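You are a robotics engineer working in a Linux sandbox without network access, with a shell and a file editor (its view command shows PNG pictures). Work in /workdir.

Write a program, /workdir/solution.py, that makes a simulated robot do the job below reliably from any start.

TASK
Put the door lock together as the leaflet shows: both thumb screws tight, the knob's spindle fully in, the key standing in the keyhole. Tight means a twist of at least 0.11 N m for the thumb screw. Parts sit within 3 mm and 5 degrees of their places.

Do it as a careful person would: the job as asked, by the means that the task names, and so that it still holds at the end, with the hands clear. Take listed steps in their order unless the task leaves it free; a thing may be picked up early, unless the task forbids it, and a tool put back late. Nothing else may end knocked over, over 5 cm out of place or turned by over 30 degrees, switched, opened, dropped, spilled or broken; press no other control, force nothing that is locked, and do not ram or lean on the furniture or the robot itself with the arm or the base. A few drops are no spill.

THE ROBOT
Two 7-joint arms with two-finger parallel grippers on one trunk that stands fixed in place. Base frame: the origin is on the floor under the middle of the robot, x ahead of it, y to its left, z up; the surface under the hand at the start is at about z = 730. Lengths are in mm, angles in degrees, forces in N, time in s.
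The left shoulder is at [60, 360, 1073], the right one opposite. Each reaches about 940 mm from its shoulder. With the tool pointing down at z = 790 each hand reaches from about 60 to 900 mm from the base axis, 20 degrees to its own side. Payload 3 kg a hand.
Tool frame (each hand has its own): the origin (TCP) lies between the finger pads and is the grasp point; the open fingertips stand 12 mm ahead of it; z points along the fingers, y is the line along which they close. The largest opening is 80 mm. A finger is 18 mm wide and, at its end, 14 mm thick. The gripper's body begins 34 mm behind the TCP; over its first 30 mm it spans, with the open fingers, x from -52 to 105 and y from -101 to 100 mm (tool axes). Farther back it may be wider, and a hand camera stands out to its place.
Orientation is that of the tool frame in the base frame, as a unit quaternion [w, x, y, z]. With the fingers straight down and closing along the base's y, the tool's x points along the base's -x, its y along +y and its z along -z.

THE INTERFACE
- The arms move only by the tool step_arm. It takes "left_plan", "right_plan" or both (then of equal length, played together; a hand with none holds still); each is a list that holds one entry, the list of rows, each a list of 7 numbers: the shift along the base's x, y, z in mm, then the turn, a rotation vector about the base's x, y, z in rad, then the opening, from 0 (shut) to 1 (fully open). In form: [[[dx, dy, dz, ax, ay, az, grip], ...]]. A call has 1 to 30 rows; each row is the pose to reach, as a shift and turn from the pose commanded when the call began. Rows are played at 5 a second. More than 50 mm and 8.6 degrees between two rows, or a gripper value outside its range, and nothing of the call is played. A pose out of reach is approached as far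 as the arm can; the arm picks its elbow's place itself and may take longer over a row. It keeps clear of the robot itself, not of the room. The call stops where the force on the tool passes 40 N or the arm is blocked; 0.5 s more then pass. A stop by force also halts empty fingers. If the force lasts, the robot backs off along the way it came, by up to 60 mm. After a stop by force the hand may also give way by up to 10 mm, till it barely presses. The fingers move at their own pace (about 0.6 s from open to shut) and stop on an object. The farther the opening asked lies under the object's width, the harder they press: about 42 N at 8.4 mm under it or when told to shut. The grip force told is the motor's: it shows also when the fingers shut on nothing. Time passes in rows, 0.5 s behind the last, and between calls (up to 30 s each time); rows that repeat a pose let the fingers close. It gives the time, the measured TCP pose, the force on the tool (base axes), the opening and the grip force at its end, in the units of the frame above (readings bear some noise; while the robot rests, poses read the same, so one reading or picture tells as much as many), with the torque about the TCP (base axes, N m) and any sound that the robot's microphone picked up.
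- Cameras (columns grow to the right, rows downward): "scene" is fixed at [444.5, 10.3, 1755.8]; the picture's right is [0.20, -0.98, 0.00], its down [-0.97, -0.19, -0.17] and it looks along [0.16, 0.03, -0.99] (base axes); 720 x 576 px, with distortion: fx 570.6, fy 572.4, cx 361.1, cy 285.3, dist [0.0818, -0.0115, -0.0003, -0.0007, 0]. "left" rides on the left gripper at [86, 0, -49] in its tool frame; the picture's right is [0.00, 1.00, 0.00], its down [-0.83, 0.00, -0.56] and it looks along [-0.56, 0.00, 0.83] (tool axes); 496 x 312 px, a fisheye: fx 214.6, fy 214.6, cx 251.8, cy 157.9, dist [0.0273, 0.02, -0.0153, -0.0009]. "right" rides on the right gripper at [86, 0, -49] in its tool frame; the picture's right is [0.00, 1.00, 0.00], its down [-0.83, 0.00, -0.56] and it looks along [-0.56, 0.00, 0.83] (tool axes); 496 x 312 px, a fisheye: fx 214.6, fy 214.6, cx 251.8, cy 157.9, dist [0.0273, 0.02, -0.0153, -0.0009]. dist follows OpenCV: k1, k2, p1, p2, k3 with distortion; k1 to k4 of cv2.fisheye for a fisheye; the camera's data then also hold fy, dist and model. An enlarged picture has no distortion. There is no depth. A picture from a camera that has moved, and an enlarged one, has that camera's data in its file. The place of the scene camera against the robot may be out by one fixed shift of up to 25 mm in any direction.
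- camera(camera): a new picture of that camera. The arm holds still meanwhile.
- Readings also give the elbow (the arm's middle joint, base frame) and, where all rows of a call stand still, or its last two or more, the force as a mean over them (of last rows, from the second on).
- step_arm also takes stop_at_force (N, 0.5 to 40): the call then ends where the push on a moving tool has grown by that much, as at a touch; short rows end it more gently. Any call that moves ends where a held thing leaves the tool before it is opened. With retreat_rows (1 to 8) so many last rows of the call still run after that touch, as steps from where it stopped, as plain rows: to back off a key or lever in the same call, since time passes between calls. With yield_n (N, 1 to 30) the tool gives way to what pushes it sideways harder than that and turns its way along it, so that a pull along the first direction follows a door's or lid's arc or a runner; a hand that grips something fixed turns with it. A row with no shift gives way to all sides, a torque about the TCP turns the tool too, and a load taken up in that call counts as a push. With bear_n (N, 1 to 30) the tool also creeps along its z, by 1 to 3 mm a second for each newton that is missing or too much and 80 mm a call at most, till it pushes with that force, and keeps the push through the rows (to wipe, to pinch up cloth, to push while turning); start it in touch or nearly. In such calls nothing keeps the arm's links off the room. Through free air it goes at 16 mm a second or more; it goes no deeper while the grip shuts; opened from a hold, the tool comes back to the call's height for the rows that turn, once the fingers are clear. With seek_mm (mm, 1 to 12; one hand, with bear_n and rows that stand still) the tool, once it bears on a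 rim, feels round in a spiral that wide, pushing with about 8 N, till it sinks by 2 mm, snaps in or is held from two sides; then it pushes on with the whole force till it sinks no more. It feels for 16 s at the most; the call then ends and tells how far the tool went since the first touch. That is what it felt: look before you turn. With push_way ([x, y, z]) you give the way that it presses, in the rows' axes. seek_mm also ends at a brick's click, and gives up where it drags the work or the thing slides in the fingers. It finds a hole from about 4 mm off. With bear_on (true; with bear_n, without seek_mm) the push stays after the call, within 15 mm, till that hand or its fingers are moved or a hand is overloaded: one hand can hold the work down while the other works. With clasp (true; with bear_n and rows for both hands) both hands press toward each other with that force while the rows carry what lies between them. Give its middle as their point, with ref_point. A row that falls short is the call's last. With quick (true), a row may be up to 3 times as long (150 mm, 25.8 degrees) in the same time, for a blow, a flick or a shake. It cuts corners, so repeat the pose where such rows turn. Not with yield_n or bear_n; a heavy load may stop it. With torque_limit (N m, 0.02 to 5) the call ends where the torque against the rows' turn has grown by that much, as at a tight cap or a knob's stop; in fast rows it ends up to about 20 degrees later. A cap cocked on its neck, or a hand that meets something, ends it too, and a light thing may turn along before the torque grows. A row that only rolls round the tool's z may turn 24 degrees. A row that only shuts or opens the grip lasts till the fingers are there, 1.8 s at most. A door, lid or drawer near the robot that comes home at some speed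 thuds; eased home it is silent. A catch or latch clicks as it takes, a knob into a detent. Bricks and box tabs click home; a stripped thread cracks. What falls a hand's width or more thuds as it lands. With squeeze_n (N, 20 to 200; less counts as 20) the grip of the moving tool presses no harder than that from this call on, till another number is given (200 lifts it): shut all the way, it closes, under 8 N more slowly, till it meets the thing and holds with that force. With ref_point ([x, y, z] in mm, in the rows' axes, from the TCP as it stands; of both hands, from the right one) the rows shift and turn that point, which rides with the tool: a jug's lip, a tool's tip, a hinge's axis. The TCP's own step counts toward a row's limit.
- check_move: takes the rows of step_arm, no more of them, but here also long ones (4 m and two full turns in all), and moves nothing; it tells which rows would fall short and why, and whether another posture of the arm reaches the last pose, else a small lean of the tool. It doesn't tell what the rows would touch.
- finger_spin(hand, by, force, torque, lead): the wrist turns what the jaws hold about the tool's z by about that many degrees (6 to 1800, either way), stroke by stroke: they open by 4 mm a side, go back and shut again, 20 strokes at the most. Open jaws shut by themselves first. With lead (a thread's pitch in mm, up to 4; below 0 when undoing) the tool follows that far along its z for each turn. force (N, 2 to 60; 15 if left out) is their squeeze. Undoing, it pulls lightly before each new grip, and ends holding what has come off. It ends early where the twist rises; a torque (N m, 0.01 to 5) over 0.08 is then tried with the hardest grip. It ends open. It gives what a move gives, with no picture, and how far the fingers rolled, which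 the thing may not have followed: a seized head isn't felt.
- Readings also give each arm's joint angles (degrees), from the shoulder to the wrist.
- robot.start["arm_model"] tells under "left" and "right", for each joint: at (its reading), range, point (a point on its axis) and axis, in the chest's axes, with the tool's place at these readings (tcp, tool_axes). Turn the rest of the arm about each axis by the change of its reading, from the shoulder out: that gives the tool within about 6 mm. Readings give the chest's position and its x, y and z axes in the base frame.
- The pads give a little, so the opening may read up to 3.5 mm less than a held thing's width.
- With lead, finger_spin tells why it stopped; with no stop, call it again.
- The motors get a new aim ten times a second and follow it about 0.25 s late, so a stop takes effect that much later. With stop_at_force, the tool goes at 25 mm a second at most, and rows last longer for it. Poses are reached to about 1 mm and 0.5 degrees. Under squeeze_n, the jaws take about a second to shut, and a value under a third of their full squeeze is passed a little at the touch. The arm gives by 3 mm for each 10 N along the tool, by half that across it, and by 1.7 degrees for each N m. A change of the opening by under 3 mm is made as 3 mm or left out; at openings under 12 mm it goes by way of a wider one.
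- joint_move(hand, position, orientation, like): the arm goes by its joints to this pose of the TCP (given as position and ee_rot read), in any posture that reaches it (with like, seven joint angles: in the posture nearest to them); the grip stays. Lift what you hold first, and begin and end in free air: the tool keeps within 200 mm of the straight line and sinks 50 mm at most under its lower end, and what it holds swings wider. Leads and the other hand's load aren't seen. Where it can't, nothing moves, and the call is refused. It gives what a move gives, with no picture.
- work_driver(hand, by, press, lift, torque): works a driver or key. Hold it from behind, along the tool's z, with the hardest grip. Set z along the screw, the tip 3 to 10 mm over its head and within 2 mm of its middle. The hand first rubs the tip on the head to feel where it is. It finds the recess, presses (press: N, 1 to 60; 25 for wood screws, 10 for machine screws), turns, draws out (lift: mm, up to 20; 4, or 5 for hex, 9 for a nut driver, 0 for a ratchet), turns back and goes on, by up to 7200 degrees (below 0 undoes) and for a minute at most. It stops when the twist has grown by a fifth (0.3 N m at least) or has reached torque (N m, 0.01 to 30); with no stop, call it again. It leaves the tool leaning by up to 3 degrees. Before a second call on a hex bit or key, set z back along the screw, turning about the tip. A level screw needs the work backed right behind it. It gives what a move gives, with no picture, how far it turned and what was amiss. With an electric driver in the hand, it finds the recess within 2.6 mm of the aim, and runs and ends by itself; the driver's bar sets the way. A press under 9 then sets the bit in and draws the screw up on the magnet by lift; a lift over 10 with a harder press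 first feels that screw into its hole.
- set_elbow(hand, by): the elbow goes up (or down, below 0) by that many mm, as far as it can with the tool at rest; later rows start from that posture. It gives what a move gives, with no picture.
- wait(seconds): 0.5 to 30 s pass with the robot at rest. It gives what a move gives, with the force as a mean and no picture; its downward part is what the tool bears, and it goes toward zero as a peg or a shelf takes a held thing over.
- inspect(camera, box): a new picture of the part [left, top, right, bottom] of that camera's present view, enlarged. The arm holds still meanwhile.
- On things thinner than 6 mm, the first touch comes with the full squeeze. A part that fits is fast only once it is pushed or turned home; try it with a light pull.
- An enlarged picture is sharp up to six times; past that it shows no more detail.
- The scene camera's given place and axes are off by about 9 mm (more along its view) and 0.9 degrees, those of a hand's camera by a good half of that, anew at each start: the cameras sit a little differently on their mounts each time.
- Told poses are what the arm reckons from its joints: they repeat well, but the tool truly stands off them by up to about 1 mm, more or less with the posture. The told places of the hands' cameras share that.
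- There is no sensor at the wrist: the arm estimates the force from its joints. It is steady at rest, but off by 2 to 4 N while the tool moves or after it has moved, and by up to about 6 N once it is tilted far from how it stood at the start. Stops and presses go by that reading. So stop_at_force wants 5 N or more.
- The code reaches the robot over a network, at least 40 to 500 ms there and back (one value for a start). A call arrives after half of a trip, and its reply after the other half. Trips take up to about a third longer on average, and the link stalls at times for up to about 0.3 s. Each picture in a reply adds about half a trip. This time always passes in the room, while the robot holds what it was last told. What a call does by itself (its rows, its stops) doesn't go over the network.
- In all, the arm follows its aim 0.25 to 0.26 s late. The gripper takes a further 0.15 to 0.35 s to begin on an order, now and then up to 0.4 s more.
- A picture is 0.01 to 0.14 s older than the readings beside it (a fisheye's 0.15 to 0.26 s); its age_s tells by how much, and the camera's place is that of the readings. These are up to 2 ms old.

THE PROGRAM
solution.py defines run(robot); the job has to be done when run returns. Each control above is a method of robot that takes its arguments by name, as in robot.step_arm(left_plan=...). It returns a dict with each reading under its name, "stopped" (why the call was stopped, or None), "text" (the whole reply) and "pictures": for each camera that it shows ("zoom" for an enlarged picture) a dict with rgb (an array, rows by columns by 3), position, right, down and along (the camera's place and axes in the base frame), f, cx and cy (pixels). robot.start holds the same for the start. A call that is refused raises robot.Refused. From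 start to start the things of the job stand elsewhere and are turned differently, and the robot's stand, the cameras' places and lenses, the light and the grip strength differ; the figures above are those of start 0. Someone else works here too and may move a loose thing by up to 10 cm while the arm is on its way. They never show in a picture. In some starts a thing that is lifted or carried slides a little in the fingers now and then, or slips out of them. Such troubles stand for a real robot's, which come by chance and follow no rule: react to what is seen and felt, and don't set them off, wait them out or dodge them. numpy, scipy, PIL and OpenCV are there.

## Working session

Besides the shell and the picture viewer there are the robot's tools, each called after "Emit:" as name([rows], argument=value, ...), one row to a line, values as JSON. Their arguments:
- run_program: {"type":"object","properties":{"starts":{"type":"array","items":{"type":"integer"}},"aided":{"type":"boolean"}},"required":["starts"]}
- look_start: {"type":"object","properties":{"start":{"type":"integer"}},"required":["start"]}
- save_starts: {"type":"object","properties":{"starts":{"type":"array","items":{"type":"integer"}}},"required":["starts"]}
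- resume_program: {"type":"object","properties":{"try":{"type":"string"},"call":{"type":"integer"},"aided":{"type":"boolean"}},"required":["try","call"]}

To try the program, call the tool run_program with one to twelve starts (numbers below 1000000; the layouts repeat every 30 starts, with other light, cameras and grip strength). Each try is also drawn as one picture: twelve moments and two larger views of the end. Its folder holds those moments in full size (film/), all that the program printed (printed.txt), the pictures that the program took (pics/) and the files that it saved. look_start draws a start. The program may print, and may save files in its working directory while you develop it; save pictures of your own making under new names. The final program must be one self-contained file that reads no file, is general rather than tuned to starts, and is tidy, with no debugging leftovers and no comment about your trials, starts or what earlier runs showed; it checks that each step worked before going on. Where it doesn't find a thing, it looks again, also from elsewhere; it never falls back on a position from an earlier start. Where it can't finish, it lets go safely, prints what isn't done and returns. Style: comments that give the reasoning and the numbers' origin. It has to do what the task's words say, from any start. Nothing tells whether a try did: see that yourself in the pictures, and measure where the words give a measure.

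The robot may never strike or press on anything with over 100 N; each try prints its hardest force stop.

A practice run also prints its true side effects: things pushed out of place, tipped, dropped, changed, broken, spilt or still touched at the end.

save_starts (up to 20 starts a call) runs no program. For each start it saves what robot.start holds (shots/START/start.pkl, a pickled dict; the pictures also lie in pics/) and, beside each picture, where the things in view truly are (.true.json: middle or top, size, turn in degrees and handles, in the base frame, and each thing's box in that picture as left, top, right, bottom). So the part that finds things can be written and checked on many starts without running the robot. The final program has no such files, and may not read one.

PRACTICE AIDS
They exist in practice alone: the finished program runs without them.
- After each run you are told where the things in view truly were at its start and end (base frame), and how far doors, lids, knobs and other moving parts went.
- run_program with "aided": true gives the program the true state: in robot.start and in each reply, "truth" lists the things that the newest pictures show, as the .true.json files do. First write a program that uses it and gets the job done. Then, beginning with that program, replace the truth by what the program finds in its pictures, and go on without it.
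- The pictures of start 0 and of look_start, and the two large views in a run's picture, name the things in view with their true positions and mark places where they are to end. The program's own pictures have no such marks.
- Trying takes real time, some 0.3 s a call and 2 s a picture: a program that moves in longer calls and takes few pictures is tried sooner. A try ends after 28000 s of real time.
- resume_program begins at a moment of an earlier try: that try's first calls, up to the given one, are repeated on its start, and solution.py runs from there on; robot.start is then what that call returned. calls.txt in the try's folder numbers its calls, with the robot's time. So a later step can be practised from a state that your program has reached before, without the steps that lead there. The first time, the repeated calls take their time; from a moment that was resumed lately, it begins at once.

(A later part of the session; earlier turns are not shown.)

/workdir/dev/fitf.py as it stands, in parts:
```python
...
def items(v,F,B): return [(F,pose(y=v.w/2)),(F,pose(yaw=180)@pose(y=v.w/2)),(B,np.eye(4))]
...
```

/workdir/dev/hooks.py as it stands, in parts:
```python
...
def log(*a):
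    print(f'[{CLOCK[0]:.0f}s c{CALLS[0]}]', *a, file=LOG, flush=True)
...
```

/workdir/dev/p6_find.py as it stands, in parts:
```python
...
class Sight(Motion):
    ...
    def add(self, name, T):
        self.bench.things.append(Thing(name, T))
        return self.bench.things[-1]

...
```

```bash
cd /workdir && d=runs/042_start206; python3 - <<'E'
import cv2,numpy as np
d='/workdir/runs/042_start206/fits/'
ims=[cv2.resize(cv2.imread(d+f'{n:03d}.jpg'),(620,620)) for n in (67,122,162,163,164,343)]
cv2.imwrite('/workdir/out/knob206.png',np.vstack([np.hstack(ims[:3]),np.hstack(ims[3:])]))
E
grep -v '  fit' $d/log.txt | sed -n '4,60p' | cut -c1-200; grep 'fit.* knob' $d/log.txt | tail -n 40 | cut -c1-130; sed -n 1,90p dev/p3_models.py
```

```text
[190s c102] examined knob [ 708.   -378.    766.09] -> [ 704.87 -376.43  766.09] tilt 9 s 0.49
[215s c109] examined knob [ 940.   -118.    781.34] -> [ 965.43 -119.74  752.57] tilt 90 s 0.32
[240s c116] examined knob [934.   -80.   781.34] -> [955.76 -73.78 774.09] tilt 134 s 0.26
[240s c116] == cover right cost 5.5 at [632.  31. 736.] tilt 0 grasp [-36.05  15.05  18.3 ] [  -0.    0.    0. -113.] 31.2 0.5 wind 7
[263s c130] TROUBLE the fingers closed to 0.0 mm, not on the cover
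[267s c132] find again case [798.23  59.26 742.46]
[301s c146] examined case [798.23  59.26 742.46] -> [798.25  59.09 742.55] tilt 0 s 0.78
[301s c146] found again case [798.25  59.09 742.55] tilt 0
[301s c146] find again cover [632.82  31.8  735.18]
[316s c153] examined cover [632.82  31.8  735.18] -> [632.82  31.8  735.18] tilt 0 s 0.0
[355s c172] examined cover [638.82  93.8  736.19] -> [638.19  94.65 735.49] tilt 0 s 0.67
[355s c172] found again cover [638.19  94.65 735.49] tilt 0
[378s c183] unwind left 60
[380s c184] unwound 6
[417s c202] examined knob [ 708.   -378.    766.09] -> [ 706.78 -379.65  765.69] tilt 9 s 0.52
[442s c209] examined knob [936.   -86.   781.34] -> [959.63 -83.48 751.78] tilt 92 s 0.29
[467s c216] examined knob [ 942.   -120.    781.34] -> [ 942.   -120.    781.34] tilt 71 s 0.0
[467s c216] workplace [672.  45.] -90 ['cover']
[467s c216] == cover left cost 4.2 at [638.  95. 735.] tilt 0 grasp [-36.05  15.05  18.3 ] [  -0.    0.    0. -113.] 34.2 0.5 wind 6
[498s c236] set_down cover [876. 398. 729.] tilt 0
[512s c246] workplace [672.  45.] -90 []
[512s c246] == case left cost 1.4 at [798.  59. 743.] tilt 0 grasp [-0.  53.6 19. ] [ 0. -0.  0.  0.] 11.8 0 wind 35
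[528s c264]   held [0. 0. 0. 0. 0. 0.] None
[528s c264] set_down case [672.  45. 729.] tilt 0
[534s c269]   held [0. 0. 0. 0. 0. 0.] None
[542s c277] ## checkpoint 0 call 277
[542s c277] == dead bolt left cost 2.5 at [639. 244. 737.] tilt 0 grasp [60.  0. 14.] [ 0. -0.  0.  0.] 36.4 0 wind 11
[556s c288] insert dead bolt
[561s c291]   held [ 26.91 -12.82  43.21   0.23   0.17   0.24] None
[564s c297]   held [ 28.13 -13.03  28.18  -0.31  -0.    -0.29] None
[569s c303]   held [ 27.71 -12.86   2.77   0.2   -0.13  -0.31] None
[574s c315] seated dead bolt [ 0.   -0.04 -0.23 -0.04 -0.18 -0.35]
[574s c315] ## checkpoint 1 call 315
[574s c315] == lever left cost 1.5 at [815. 298. 751.] tilt 0 grasp [47.   0.  10.8] [ 0. -0.  0.  0.] 30.8 2.5 wind 4
[588s c324] insert lever
[593s c326]   held [-18.47 -13.11  43.7    0.21   0.01   0.12] None
[596s c332]   held [-18.41 -12.64  28.49   0.2    0.13  -0.37] None
[601s c339]   held [-18.6  -12.82   8.94   0.18   0.2    0.17] None
[606s c352] seated lever [-0.26  0.26  0.11 -0.03  0.09  0.2 ]
[606s c352] ## checkpoint 2 call 352
[606s c352] == lever left cost 1.5 at [808. 243. 751.] tilt 0 grasp [47.   0.  10.8] [ 0. -0.  0.  0.] 30.8 2.5 wind 11
[621s c361] insert lever
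[626s c363]   held [-18.04 -12.64  43.32  -0.3   -0.41  -0.09] None
[629s c369]   held [-17.88 -12.84  28.58  -0.22   0.16  -0.07] None
[633s c376]   held [-17.65 -13.01  11.67  -0.2    0.15  -0.04] None
[639s c389] seated lever [-0.09 -0.09  0.23 -0.05 -0.09  0.83]
[639s c389] ## checkpoint 3 call 389
[639s c389] == lever left cost 1.5 at [801. 188. 751.] tilt 0 grasp [47.   0.  10.8] [ 0. -0.  0.  0.] 30.8 2.5 wind 11
[653s c398] insert lever
[658s c400]   held [-18.42 -13.35  43.11  -0.19  -0.17  -0.05] None
[661s c406]   held [-17.48 -12.49  28.86   0.25   0.45   0.04] None
[666s c414]   held [-18.51 -12.91  14.85  -0.01   0.04  -0.  ] None
[671s c427] seated lever [-0.21  0.04  0.19 -0.01 -0.08  0.12]
[671s c427] ## checkpoint 4 call 427
[671s c427] == latch bolt left cost 3.5 at [715. 423. 737.] tilt 0 grasp [36.   0.  13.5] [ 0. -0.  0.  0.] 31.0 0 wind 13
[685s c440] insert latch bolt
[691s c445]   held [51.95 34.19 40.51 -0.03 -0.   -0.09] None
[467s c216]   fit 441 knob  v3 n880 s0.24 d [-1.31 -0.6  -3.28 -1.66  3.66 10.54] sd [0.31 0.33 0.28 0.67 1.91 0.78]
[467s c216]   fit 442 knob  v3 n944 s0.19 d [1.67 3.85 1.47 5.82 3.14 5.3 ] sd [0.31 0.31 0.33 1.46 2.18 1.21]
[467s c216]   fit 443 knob  v3 n849 s0.18 d [ 2.51  3.57 -3.44 -6.02  2.93  1.61] sd [0.25 0.23 0.28 1.17 2.82 1.01]
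[467s c216]   fit 444 knob  v3 n848 s0.21 d [ 2.7   0.47 -0.84 -8.98  0.86 -5.51] sd [0.24 0.22 0.24 0.81 2.78 0.66]
[467s c216]   fit 445 knob  v3 n582 s0.18 d [ 1.05 -0.43  0.4   2.6  -4.45  2.  ] sd [0.2  0.34 0.36 0.9  3.03 0.62]
[467s c216]   fit 446 knob  v3 n961 s0.20 d [ 2.36  0.21 -2.72 -7.11  5.21 -2.84] sd [0.31 0.26 0.3  1.07 2.54 0.99]
[467s c216]   fit 447 knob  v3 n918 s0.19 d [ 2.22  1.14 -2.49  3.21 -0.33  6.52] sd [0.25 0.21 0.27 0.76 2.69 1.17]
[467s c216]   fit 448 knob  v3 n821 s0.25 d [-0.31  1.19  1.36 -6.32  7.61 -4.22] sd [0.32 0.32 0.31 0.77 2.08 0.72]
[467s c216]   fit 449 knob  v3 n686 s0.28 d [ 2.89  1.99 -0.34  8.96  6.2   3.93] sd [0.3  0.34 0.31 0.69 2.47 0.77]
[467s c216]   fit 450 knob  v3 n917 s0.21 d [ 0.13  3.13 -0.5  -0.83  0.67 -1.26] sd [0.38 0.4  0.31 0.92 2.74 0.96]
[467s c216]   fit 451 knob  v3 n916 s0.24 d [ 1.55 -0.4   3.14  7.22 -0.61 -2.48] sd [0.28 0.4  0.32 0.8  2.01 0.74]
[467s c216]   fit 452 knob  v3 n950 s0.16 d [ 2.68  2.31  2.09  5.35  5.17 -1.99] sd [0.31 0.27 0.3  1.01 2.58 2.27]
[467s c216]   fit 453 knob  v3 n737 s0.21 d [  1.36  -1.23  -3.18 -11.05  -2.91  -3.33] sd [0.28 0.29 0.29 0.71 2.65 0.72]
[467s c216]   fit 454 knob  v3 n751 s0.31 d [-0.08  1.38 -0.32 -1.45 -0.85 -0.37] sd [0.24 0.25 0.26 0.71 1.76 0.6 ]
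[467s c216]   fit 455 knob  v3 n882 s0.23 d [-0.83 -0.47  0.17  1.17  0.34  3.46] sd [0.31 0.34 0.28 0.73 2.09 0.85]
[467s c216]   fit 456 knob  v3 n557 s0.17 d [ 0.59  1.76 -0.17  2.12  0.21 -1.38] sd [0.31 0.3  0.32 0.86 2.89 0.8 ]
[467s c216]   fit 457 knob  v3 n821 s0.27 d [-0.5   0.94 -0.34 -2.    7.34 -1.03] sd [0.28 0.38 0.32 0.79 1.75 0.7 ]
[467s c216]   fit 458 knob  v3 n691 s0.26 d [ 1.07 -1.43  0.14  0.62  1.42 -1.66] sd [0.27 0.26 0.26 0.57 2.5  0.71]
[467s c216]   fit 459 knob  v3 n929 s0.22 d [ 0.19  1.27 -0.93 -2.52  2.7  -0.97] sd [0.41 0.36 0.32 0.93 1.96 1.04]
[467s c216]   fit 460 knob  v3 n906 s0.25 d [ 0.16  0.18  0.46  1.86 -0.78 -0.25] sd [0.26 0.4  0.32 0.77 1.83 0.67]
[467s c216]   fit 461 knob  v3 n740 s0.22 d [ 1.27 -0.09 -0.63  2.13 -1.86  3.63] sd [0.35 0.27 0.27 0.73 2.72 0.8 ]
[467s c216]   fit 462 knob  v3 n769 s0.25 d [ 1.54  1.33 -0.71 -4.46  1.73 -6.64] sd [0.23 0.2  0.27 0.76 2.17 0.69]
[467s c216]   fit 463 knob  v3 n782 s0.23 d [ 0.73  0.19 -0.12 -0.42 -1.75 -1.14] sd [0.37 0.21 0.3  0.78 2.62 0.97]
[467s c216]   fit 464 knob  v3 n902 s0.21 d [-0.28  0.45 -0.17 -0.43  1.27  0.35] sd [0.29 0.32 0.27 0.78 1.74 0.79]
[467s c216]   fit 465 knob  v3 n904 s0.25 d [ 0.16  0.03  0.39  0.68 -0.28 -0.42] sd [0.27 0.35 0.31 0.77 1.65 0.67]
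[467s c216]   fit 466 knob  v3 n769 s0.23 d [ 0.19  0.19 -0.12 -0.09 -0.15  0.65] sd [0.27 0.35 0.3  0.73 1.79 0.67]
[467s c216]   fit 467 knob  v3 n778 s0.24 d [ 0.25  0.04  0.02  0.68 -0.48 -0.46] sd [0.28 0.21 0.26 0.68 2.13 0.76]
[467s c216]   fit 468 knob  v3 n759 s0.24 d [ 0.3   0.24 -0.53 -0.77  0.5  -0.72] sd [0.3  0.2  0.27 0.7  1.89 0.76]
[1350s c740]   fit 691 knob  v1 n206 s0.65 d [ 1.41  0.74 -0.98  1.32 -1.73  1.19] sd [0.53 0.29 0.73 0.77 1.06 2.23]
[1352s c742]   fit 692 knob  v2 n498 s0.52 d [ 0.28  0.68  0.05  1.8  -1.01  0.04] sd [0.24 0.23 0.3  0.65 0.51 1.31]
[1360s c747]   fit 693 knob hand v1 n393 s0.38 d [-0.16  0.43 -0.36 -0.36 -0.41 -0.05] sd [0.33 0.24 0.27 0.47 0.85 1.18]
[1360s c747]   fit 694 knob hand v1 n389 s0.62 d [ 1.01  0.37 -0.72 -2.63 -4.04  0.4 ] sd [0.32 0.2  0.22 0.49 0.76 2.83]
[1360s c747]   fit 695 knob hand v1 n394 s0.62 d [ 0.02 -0.03 -0.02 -0.29  0.    0.02] sd [0.26 0.17 0.18 0.36 0.63 1.16]
[1365s c750]   fit 696 knob hand v1 n407 s0.78 d [ 0.02 -0.07 -0.08 -0.09  0.35 -0.04] sd [0.25 0.15 0.19 0.29 0.58 1.13]
[1365s c750]   fit 697 knob hand v1 n409 s0.78 d [ 0.02 -0.11 -0.11 -0.13  0.66  0.38] sd [0.31 0.17 0.23 0.31 0.62 2.53]
[1368s c755]   fit 699 knob hand v1 n412 s0.79 d [ 0.03 -0.03 -0.04 -0.24  0.47 -0.12] sd [0.25 0.14 0.19 0.27 0.51 1.11]
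[1368s c755]   fit 700 knob hand v1 n417 s0.79 d [ 0.01 -0.07 -0.05 -0.36  0.65 -0.22] sd [0.31 0.15 0.23 0.3  0.51 2.32]
[1374s c761]   fit 702 knob hand v1 n285 s0.81 d [-0.   -0.04  0.05  0.   -0.33 -0.02] sd [0.25 0.13 0.19 0.43 0.62 1.16]
[1374s c761]   fit 703 knob hand v1 n279 s0.81 d [ 0.01 -0.05  0.07  0.   -0.57 -0.33] sd [0.29 0.14 0.21 0.57 0.68 2.92]
[1379s c768]   fit 706 knob  v1 n250 s0.80 d [ 0.07 -0.33 -0.06  0.03  0.11  0.05] sd [0.28 0.24 0.28 0.68 0.51 2.23]
# ----------------------------------------------------------------------------
# The lock's parts, as measured in close pictures (to about 0.1 mm). Each has
# its origin on its underside and its axes along the case's when it is in place.
# ----------------------------------------------------------------------------

FLOOR, RIM = 2.7, 20.5  # top of the case's floor and of its walls
PIVOT, SPRING_PIN, HUB, KEYHOLE = (-18, -13), (12, 12), (-36.05, 15.05), (8, -33)
BOSSES = (60.1, 10.55), (-60.1, -37.05)
GUIDE_PINS = (-8, 16.6), (-15, 34.5), (-15, 47.7), (-33.5, 31.6), (-58.7, 41.1)


def stadium(r, x, y0, y1):
    a = np.linspace(0, np.pi, 9)
    return np.r_[np.c_[x + r * np.cos(a), y1 + r * np.sin(a)], np.c_[x - r * np.cos(a), y0 - r * np.sin(a)]]


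def keyhole(x, y):
    a = np.linspace(-2.55, 2.55, 13)
    return np.r_[np.c_[x - 3.8 * np.sin(a), y + 3.8 * np.cos(a)], [(x - 2.1, y - 13.2), (x + 2.1, y - 13.2)]]


CASE = Shape(grey=[
    prism([(76, -55), (76, -27.7), (73.2, -27.7), (73.2, -52.2), (-73.2, -52.2), (-73.2, 52.2), (73.2, 52.2),
           (73.2, 45.8), (76, 45.8), (76, 55), (-76, 55), (-76, -55)], 0, RIM),
    box(73.2, 76, 1.7, 22.4, 0, RIM), box(-74, 76, -53, 53, 0, FLOOR),
    *(lathe([(5.5, FLOOR), (5.5, 20.35)], *at, bore=2.5) for at in BOSSES),
    *(lathe([(2.6, FLOOR), (2.6, 21.25), (1.6, 24.25)], *at, n=14) for at in (PIVOT, SPRING_PIN)),
    *(lathe([(2, FLOOR), (2, 10.8), (1, 13.8)], *at, n=14) for at in GUIDE_PINS),
    lathe([(11.8, FLOOR), (11.8, 6.15)], *HUB, bore=9.55, n=24),
    lathe([(5.35, FLOOR), (5.35, 5.75)], *KEYHOLE, bore=3.7)])

DEAD_BOLT = Shape(
    brass=[box(22.2, 60, -13.7, 13.7, 0, 14.8), box(38, 44.1, -18, -13.7, 0, 11.9)],
    grey=[prism(rect(-58, 22.2, -10, 10), 0, 2.85, rect(-49.4, -32, -3.3, 3.3)),
          lathe([(2.4, 2.85), (2.4, 11.55), (1.4, 14.55)], n=14)])

LEVER = Shape(brass=[prism(
    [(-6.9, 5.9), (30.3, 10.9), (60, 10.9), (60, -10.9), (36, -10.9), (24, -4.9), (12.2, -7.4), (-6.9, -4.9)],
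    0, 2.85, circle(3.2, n=16),
    [(42.5, -3.35), (50.5, -3.35), (50.5, -6.6), (55.25, -6.6),
     (55.25, 6.6), (50.5, 6.6), (50.5, 3.35), (42.5, 3.35)])])

LATCH_BOLT = Shape(
    brass=[placed(pose(roll=90), prism([(0, 0), (36.2, 0), (36.2, 2.3), (25.1, 14.4), (0, 14.4)], -11, 11)),
           box(14.9, 19.8, -14.9, -11, 0, 11.5)],
    grey=[prism([(-108, 10.9), (-108, -6.7), (-101.3, -6.7), (-101.3, 3.3), (0, 3.3), (0, 10.9)], 0, 8.6)])

FOLLOWER = Shape(brass=[
    prism(circle(8.9, n=24), 0, 16.7, rect(-4.67, 4.67, -4.67, 4.67)),
    placed(pose(yaw=23.2), prism(np.r_[stadium(2.5, 0, 0, 18.3)[:9], [(-2.5, 7.9), (2.5, 7.9)]], 4.25, 10))])

SPRING = Shape(grey=[
    wire([(5.2 * math.cos(a), 5.2 * math.sin(a), 0.8 + 0.4 * a) for a in np.linspace(0, 10 * math.pi, 66)], 1),
    wire([(-1.75, -5, 1), (-23.75, 1.2, 1)], 1), wire([(4.75, 3, 1), (37.2, 15.8, 1)], 1)])

COVER = Shape(
    brass=[prism(rect(-73, 73, -51.9, 51.9), 3, 3.05, rect(-72.25, 72.25, -51.15, 51.15)),
           lathe([(16.1, 3), (16.1, 3.7), (13, 5.27), (12.6, 5.3), (12.6, 11.4), (11.6, 13.8)], *HUB, bore=6.4, n=24),
           prism(stadium(7.5, 8, -43, -32.1), 3, 3.25, keyhole(*KEYHOLE))],
    grey=[prism(rect(-75.8, 75.8, -54.8, 54.8), 0, 3, *(circle(3.25, *at, 14) for at in (PIVOT, SPRING_PIN)),
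                *(circle(3, *at, 14) for at in BOSSES))])

SCREW = Shape(brass=[lathe([(1.5, 0), (2.25, 1), (2.25, 9)], n=14),
                     lathe([(5.6, 9), (8.05, 11), (8.05, 18.55), (7.07, 20)])])

SQUARE = np.array([(4, -3.2), (4, 3.2), (3.2, 4), (-3.2, 4), (-4, 3.2), (-4, -3.2), (-3.2, -4), (3.2, -4)])
KNOB = Shape(
    brass=[lathe([(11, 27.9), (11, 30.9), (8.9, 32.9), (8.9, 41.9), (18.3, 46.4), (22.7, 53.4), (23, 58.5),
                  (21, 64.8), (15, 70.4), (7, 73), (2, 73.6)], n=24)],
    grey=[loft([(0.8 * SQUARE, 0), (SQUARE, 0.8), (SQUARE, 27.9)])])

KEY = Shape(grey=[
    lathe([(2.3, 0), (2.97, 0.7), (2.97, 40.9), (4.7, 42.9), (2.97, 44.95), (2.97, 50)], n=14),
    box(-1.36, 1.36, -11.95, -2.5, 5, 14.75),
    placed(pose(z=61.8, pitch=90), prism(circle(13.25), -2, 2, circle(8.2)))])

# What else stands on the table.
LEVER_HOLDER = Shape(wood=[box(-85, 85, -45, 45, 0, 8), *(box(x - 4, x + 4, -33, 30, 8, 20) for x in (-55, 0, 55))])
COVER_HOLDER = Shape(wood=[box(-60, 60, -40, 40, 0, 6), *(box(x - 4, x + 4, -35, 35, 6, 18) for x in (-45, 45))])
SCREW_HOLDER = Shape(wood=[prism(rect(-100, 100, -30, 30), 0, 36, circle(6.5, 75), keyhole(15, 0))])
# Kept free about the case: the palm swings 105 mm around each screw that it turns.
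WORKPLACE = Shape(grey=[lathe([(112, 0), (112, 9)], *at) for at in (*BOSSES, (0, 0))])
SOMETHING = Shape(grey=[lathe([(45, 0), (45, 25)])])  # felt, but not seen
LEAFLET = Shape(grey=[placed(pose(roll=90), prism([(0, 0), (193, 0), (96, 265)], -210, 210))])
```

View /workdir/out/knob206.png

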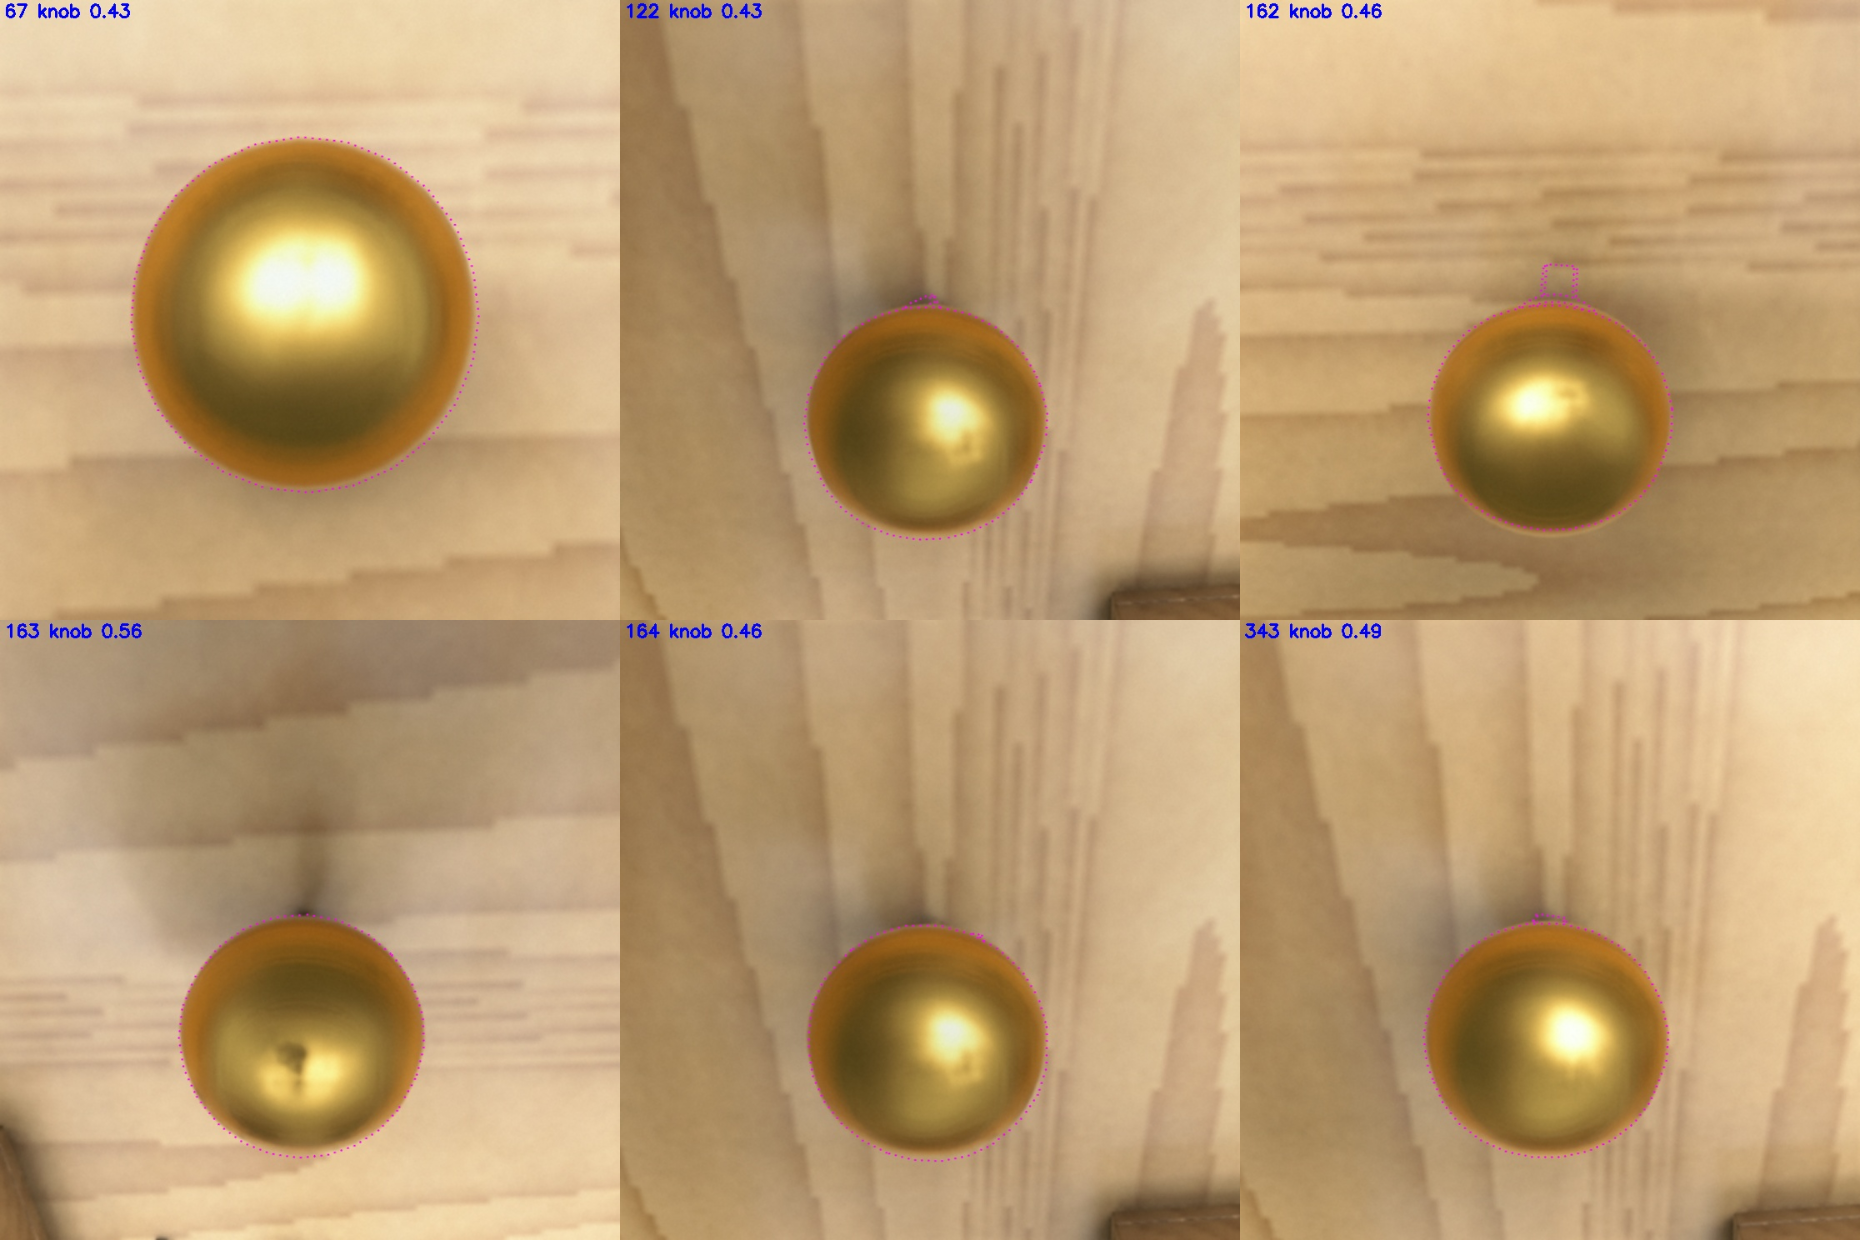

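```bash
cd /workdir && cat > dev/t57.py <<'E'
# support statistics over logs: best support per (call, shape, hand/room) group
import re,glob,collections,numpy as np,sys
groups=collections.defaultdict(list)
for f in sorted(glob.glob('/workdir/runs/03[2-9]*/log.txt')+glob.glob('/workdir/runs/04*/log.txt')):
    run=f.split('/')[-2]; G=collections.OrderedDict(); phase='find'; trouble=set()
    for l in open(f):
        m=re.match(r'\[(\d+)s c(\d+)\]\s+fit (\d+) (.+?) (hand)? v(\d+) n(\d+) s([\d.]+)',l)
        if 'found [' in l: phase='work'
        if 'examined' in l or 'TROUBLE' in l: trouble.add(int(re.match(r'\[\d+s c(\d+)',l).group(1)))
        if m:
            key=(int(m[2]),m[4].strip(),m[5] or '',phase,int(m[6])>7)
            G[key]=max(G.get(key,(0,0,0)),(float(m[8]),int(m[3]),int(m[7])))
    for (c,name,hand,phase,many),(s,k,n) in G.items():
        if c not in trouble and not many and n>30: groups[name,hand,phase].append((s,run,k))
for k,v in sorted(groups.items()):
    v.sort(); s=np.array([a[0] for a in v])
    print(k,len(v),'pct 0/2/10/50',np.percentile(s,[0,2,10,50]).round(2),[(a[0],a[1][:3]+a[1][9:],a[2]) for a in v[:5]])
E
python3 dev/t57.py
```

```text
('case', '', 'find') 287 pct 0/2/10/50 [0.43 0.73 0.76 0.81] [(0.43, '034140', 385), (0.58, '032127', 339), (0.68, '034140', 56), (0.69, '032127', 678), (0.69, '032127', 699)]
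('case', '', 'work') 1298 pct 0/2/10/50 [0.12 0.6  0.71 0.8 ] [(0.12, '038123', 167), (0.22, '039166', 327), (0.31, '039154', 553), (0.4, '042206', 253), (0.43, '035120', 186)]
('case', 'hand', 'work') 69 pct 0/2/10/50 [0.7  0.71 0.74 0.77] [(0.7, '033140', 161), (0.71, '033133', 157), (0.71, '042204', 125), (0.72, '040178', 165), (0.72, '040178', 168)]
('cover', '', 'work') 764 pct 0/2/10/50 [0.04 0.53 0.64 0.83] [(0.04, '039166', 1375), (0.04, '039166', 2397), (0.06, '039166', 672), (0.07, '039166', 1642), (0.2, '039166', 976)]
('cover', 'hand', 'work') 138 pct 0/2/10/50 [0.74 0.8  0.82 0.84] [(0.74, '035160', 339), (0.78, '035143', 410), (0.79, '035148', 582), (0.8, '035149', 413), (0.8, '039151', 537)]
('dead bolt', '', 'find') 55 pct 0/2/10/50 [0.21 0.23 0.29 0.75] [(0.21, '039166', 126), (0.23, '040175', 121), (0.23, '042175', 80), (0.24, '039166', 125), (0.28, '042175', 81)]
('dead bolt', '', 'work') 131 pct 0/2/10/50 [0.48 0.57 0.71 0.82] [(0.48, '035168', 176), (0.54, '040171', 214), (0.56, '035160', 171), (0.57, '035148', 341), (0.59, '033134', 165)]
('dead bolt', 'hand', 'work') 160 pct 0/2/10/50 [0.74 0.78 0.81 0.85] [(0.74, '040184', 370), (0.76, '033140', 177), (0.77, '033140', 174), (0.78, '033133', 165), (0.79, '033140', 171)]
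('follower', '', 'find') 63 pct 0/2/10/50 [0.68 0.71 0.75 0.81] [(0.68, '033138', 138), (0.71, '033134', 139), (0.72, '033137', 135), (0.72, '033140', 132), (0.75, '032127', 277)]
('follower', '', 'work') 157 pct 0/2/10/50 [0.45 0.64 0.69 0.81] [(0.45, '033141', 245), (0.5, '033137', 284), (0.51, '040171', 585), (0.64, '033140', 376), (0.64, '033141', 370)]
('follower', 'hand', 'find') 142 pct 0/2/10/50 [0.82 0.84 0.85 0.88] [(0.82, '032127', 552), (0.83, '032127', 942), (0.84, '032127', 279), (0.84, '032127', 308), (0.84, '032127', 475)]
('follower', 'hand', 'work') 152 pct 0/2/10/50 [0.83 0.84 0.85 0.88] [(0.83, '039151', 304), (0.83, '042202', 323), (0.83, '042206', 581), (0.84, '033133', 256), (0.84, '033140', 348)]
('key', '', 'work') 261 pct 0/2/10/50 [0.48 0.54 0.63 0.74] [(0.48, '040184', 1539), (0.5, '033140', 516), (0.52, '036121', 398), (0.53, '039151', 754), (0.53, '039151', 889)]
('key', 'hand', 'work') 266 pct 0/2/10/50 [0.52 0.66 0.72 0.79] [(0.52, '039151', 892), (0.63, '036127', 965), (0.64, '039151', 895), (0.65, '033138', 1176), (0.65, '042175', 365)]
('knob', '', 'find') 94 pct 0/2/10/50 [0.15 0.17 0.19 0.28] [(0.15, '042202', 71), (0.15, '042204', 71), (0.17, '033138', 120), (0.17, '035168', 120), (0.17, '039166', 118)]
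('knob', '', 'work') 121 pct 0/2/10/50 [0.48 0.53 0.62 0.7 ] [(0.48, '035148', 625), (0.52, '042206', 692), (0.53, '035143', 460), (0.53, '040184', 1146), (0.56, '033138', 759)]
('knob', 'hand', 'work') 137 pct 0/2/10/50 [0.62 0.64 0.71 0.81] [(0.62, '042206', 695), (0.64, '033133', 345), (0.64, '033138', 731), (0.64, '035146', 497), (0.64, '039151', 592)]
('latch bolt', '', 'find') 78 pct 0/2/10/50 [0.11 0.19 0.31 0.63] [(0.11, '033133', 127), (0.17, '042205', 89), (0.2, '033134', 132), (0.24, '035120', 135), (0.26, '040171', 127)]
('latch bolt', '', 'work') 157 pct 0/2/10/50 [0.41 0.54 0.66 0.76] [(0.41, '033137', 281), (0.49, '040171', 582), (0.5, '042202', 365), (0.54, '033140', 374), (0.55, '042201', 188)]
('latch bolt', 'hand', 'find') 29 pct 0/2/10/50 [0.84 0.85 0.85 0.87] [(0.84, '032127', 4), (0.85, '032127', 20), (0.85, '032127', 26), (0.85, '032127', 50), (0.86, '032127', 7)]
('latch bolt', 'hand', 'work') 162 pct 0/2/10/50 [0.67 0.71 0.76 0.84] [(0.67, '039154', 729), (0.68, '039154', 712), (0.69, '033138', 620), (0.71, '040184', 662), (0.72, '033138', 630)]
('lever', '', 'work') 382 pct 0/2/10/50 [0.46 0.6  0.73 0.83] [(0.46, '033137', 280), (0.5, '035146', 218), (0.5, '040171', 260), (0.52, '040171', 579), (0.55, '042202', 364)]
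('lever', 'hand', 'work') 459 pct 0/2/10/50 [0.8  0.84 0.87 0.9 ] [(0.8, '042175', 185), (0.81, '033138', 469), (0.81, '040175', 226), (0.82, '033134', 221), (0.83, '039154', 366)]
('other', 'hand', 'find') 160 pct 0/2/10/50 [0.48 0.51 0.56 0.6 ] [(0.48, '035148', 10), (0.49, '035148', 23), (0.5, '040171', 10), (0.51, '039151', 10), (0.51, '039151', 23)]
('spring', '', 'find') 97 pct 0/2/10/50 [0.27 0.43 0.5  0.72] [(0.27, '039157', 154), (0.28, '035120', 169), (0.44, '034140', 444), (0.47, '033133', 142), (0.47, '034140', 415)]
('spring', '', 'work') 156 pct 0/2/10/50 [0.44 0.5  0.54 0.71] [(0.44, '035160', 331), (0.5, '033131', 339), (0.5, '035143', 398), (0.5, '040171', 592), (0.51, '033132', 288)]
('spring', 'hand', 'find') 68 pct 0/2/10/50 [0.58 0.59 0.64 0.81] [(0.58, '034140', 405), (0.58, '034140', 408), (0.6, '034140', 426), (0.61, '034140', 400), (0.63, '034140', 421)]
('spring', 'hand', 'work') 156 pct 0/2/10/50 [0.64 0.73 0.76 0.82] [(0.64, '039154', 926), (0.65, '039154', 930), (0.72, '033131', 328), (0.73, '033131', 320), (0.73, '035160', 292)]
('thumb screw', '', 'work') 360 pct 0/2/10/50 [0.42 0.57 0.74 0.88] [(0.42, '035142', 385), (0.47, '039166', 1368), (0.48, '035142', 387), (0.54, '035142', 383), (0.54, '039166', 1367)]
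('thumb screw', 'hand', 'work') 271 pct 0/2/10/50 [0.42 0.7  0.87 0.91] [(0.42, '039166', 1373), (0.45, '039166', 2527), (0.48, '039166', 1634), (0.53, '039166', 974), (0.64, '039154', 1159)]
```

```bash
cd /workdir && cat > dev/t58.py <<'E'
import re,glob,collections,numpy as np,sys
best=collections.defaultdict(list)
for f in sorted(glob.glob('/workdir/runs/03[3-9]*/log.txt')+glob.glob('/workdir/runs/04*/log.txt')):
    run=f.split('/')[-2]; G={}
    for l in open(f):
        if 'found [' in l:
            for k,v in G.items(): best[k].append((v,run[1:3]+'_'+run[9:], f"'{k}'" in l))
            break
        m=re.match(r'\[(\d+)s c(\d+)\]\s+fit (\d+) (.+?) (hand)? v(\d+) n(\d+) s([\d.]+)',l)
        if m and int(m[6])<8 and not m[5] and m[4].strip()!='case': G[m[4].strip()]=max(G.get(m[4].strip(),(0,0)),(float(m[8]),int(m[3])))
for k,v in best.items():
    v.sort(); print(k,len(v),np.percentile([a[0][0] for a in v],[10,50]).round(2)); print('   ',[(a[0],a[1]) if a[2] else ('MISS',a[0],a[1]) for a in v[:10]])
E
python3 dev/t58.py; ls runs/042_start206 runs/042_start206/pics | head -20; cat dev/t51.py; ls dev
```

```text
knob 40 [0.6  0.68]
    [('MISS', (0.43, 67), '42_206'), ('MISS', (0.47, 114), '35_148'), ((0.55, 114), '35_142'), ((0.58, 114), '38_127'), ((0.6, 67), '42_201'), ((0.61, 114), '33_138'), ((0.61, 114), '36_127'), ((0.63, 114), '33_134'), ((0.64, 67), '42_205'), ((0.64, 68), '42_204')]
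dead bolt 40 [0.64 0.78]
    [((0.55, 73), '42_203'), ((0.56, 79), '42_175'), ((0.56, 124), '39_166'), ((0.6, 120), '40_175'), ((0.64, 120), '35_143'), ((0.68, 79), '42_205'), ((0.69, 120), '39_157'), ((0.7, 120), '33_140'), ((0.72, 126), '38_127'), ((0.73, 120), '33_137')]
latch bolt 40 [0.63 0.71]
    [('MISS', (0.51, 132), '36_129'), ('MISS', (0.53, 126), '40_171'), ((0.61, 87), '42_205'), ((0.63, 126), '33_137'), ((0.63, 132), '35_120'), ((0.65, 85), '42_204'), ((0.65, 126), '33_133'), ((0.65, 126), '39_154'), ((0.65, 130), '33_134'), ((0.66, 83), '42_201')]
follower 40 [0.75 0.81]
    [((0.68, 138), '33_138'), ((0.71, 139), '33_134'), ((0.72, 132), '33_140'), ((0.72, 135), '33_137'), ((0.75, 134), '33_141'), ((0.75, 143), '39_166'), ((0.76, 132), '33_132'), ((0.77, 136), '38_132'), ((0.77, 142), '36_129'), ((0.78, 136), '40_175')]
spring 40 [0.69 0.75]
    [((0.65, 141), '33_133'), ((0.66, 138), '33_140'), ((0.67, 141), '33_137'), ((0.68, 154), '35_120'), ((0.69, 97), '42_200'), ((0.69, 144), '33_138'), ((0.69, 145), '39_157'), ((0.69, 150), '40_184'), ((0.7, 145), '35_160'), ((0.7, 150), '36_127')]
runs/042_start206:
calls.txt
film
film.png
fits
log.txt
pics
printed.txt
solution.py
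state_0.pkl
state_1.pkl
state_10.pkl
state_11.pkl
state_2.pkl
state_3.pkl
state_4.pkl
state_5.pkl
state_6.pkl
state_7.pkl
state_8.pkl
# survey dataset: views + calibrated mountings + case pose
exec(open('/workdir/dev/t23.py').read().split("if __name__")[0])
def dataset():
    out=[]
    for f in sorted(glob.glob('/workdir/runs/*/log.txt')):
        d=os.path.dirname(f); txt=open(f).read()
        if len(re.findall(r'calibrated \w+ \[[^\]]*\] \[([^\]]*)\] (\S+)',txt))==2 and '] found [' in txt and int(os.path.basename(d)[:3])>=27: out.append(d)
    return out
def prepared(d):
    n=int(d.split('start')[1]); S,V,P=replay(d,n); txt=open(d+'/log.txt').read()
    ms=re.findall(r'calibrated \w+ \[[^\]]*\] \[([^\]]*)\] (\S+)',txt)
    x,y,z,yaw=[float(v) for v in ms[-1][0].split()+[ms[-1][1]]]
    S.bench.table=float(np.mean([float(m[0].split()[2]) for m in ms]))
    chart=Chart(V,S.bench.table,AREA); S.bench.outline=table_outline(chart); S.add('leaflet',find_leaflet(chart,S.bench.outline))
    S.case=S.add('case',pose(x,y,z,yaw))
    return S,V,n,true_things(truth(n%30))
if __name__=='__main__':
    for d in dataset():
        S,V,P=replay(d,int(d.split('start')[1]))
        print(os.path.basename(d),[ (round(float(np.mean([(v.rgb[...,0]>=253).mean() for v in V if v.arm is a])),2), int(np.mean([v.rgb.mean() for v in V if v.arm is a]))) for a in S.arms],flush=True)
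all.sh
base.py
brief.sh
cal
ckpt.py
devcal.py
drops.py
dv.py
e1.py
e10.py
e11.py
e12.py
e13.py
e14.py
e15.py
e16.py
e17.py
e18.py
e19.py
e2.py
e3.py
e4.py
e5.py
e5b.py
e6.py
e7.py
e8.py
e9.py
ed2.py
ed3.py
fing0.pkl
fitf.py
fitm.py
he0.pkl
hooks.py
lib.py
mk.sh
montage.py
nodrop.py
old_p7.py
old_view.py
orbit0.pkl
p1_geom.py
p2_view.py
p3_models.py
p4_arm.py
p5_plan.py
p6_find.py
p7_hands.py
p8_job.py
replay.py
st.pkl
stress.py
survey0.pkl
t1.py
t10.py
t11.py
t12.py
t13.py
t14.py
t15.py
t16.py
t17.py
t18.py
t19.py
t19b.py
t2.py
t20.py
t21.py
t22.py
t23.py
t24.py
t25.py
t26.py
t27.py
t28.py
t29.py
t3.py
t30.py
t4.py
t40.py
t41.py
t42.py
t43.py
t44.py
t45.py
t46.py
t47.py
t48.py
t49.py
t5.py
t50.py
t51.py
t52.py
t53.py
t54.py
t55.py
t56.py
t57.py
t58.py
t6.py
t7.py
t8.py
t9.py
tidy1.py
truth0.pkl
```

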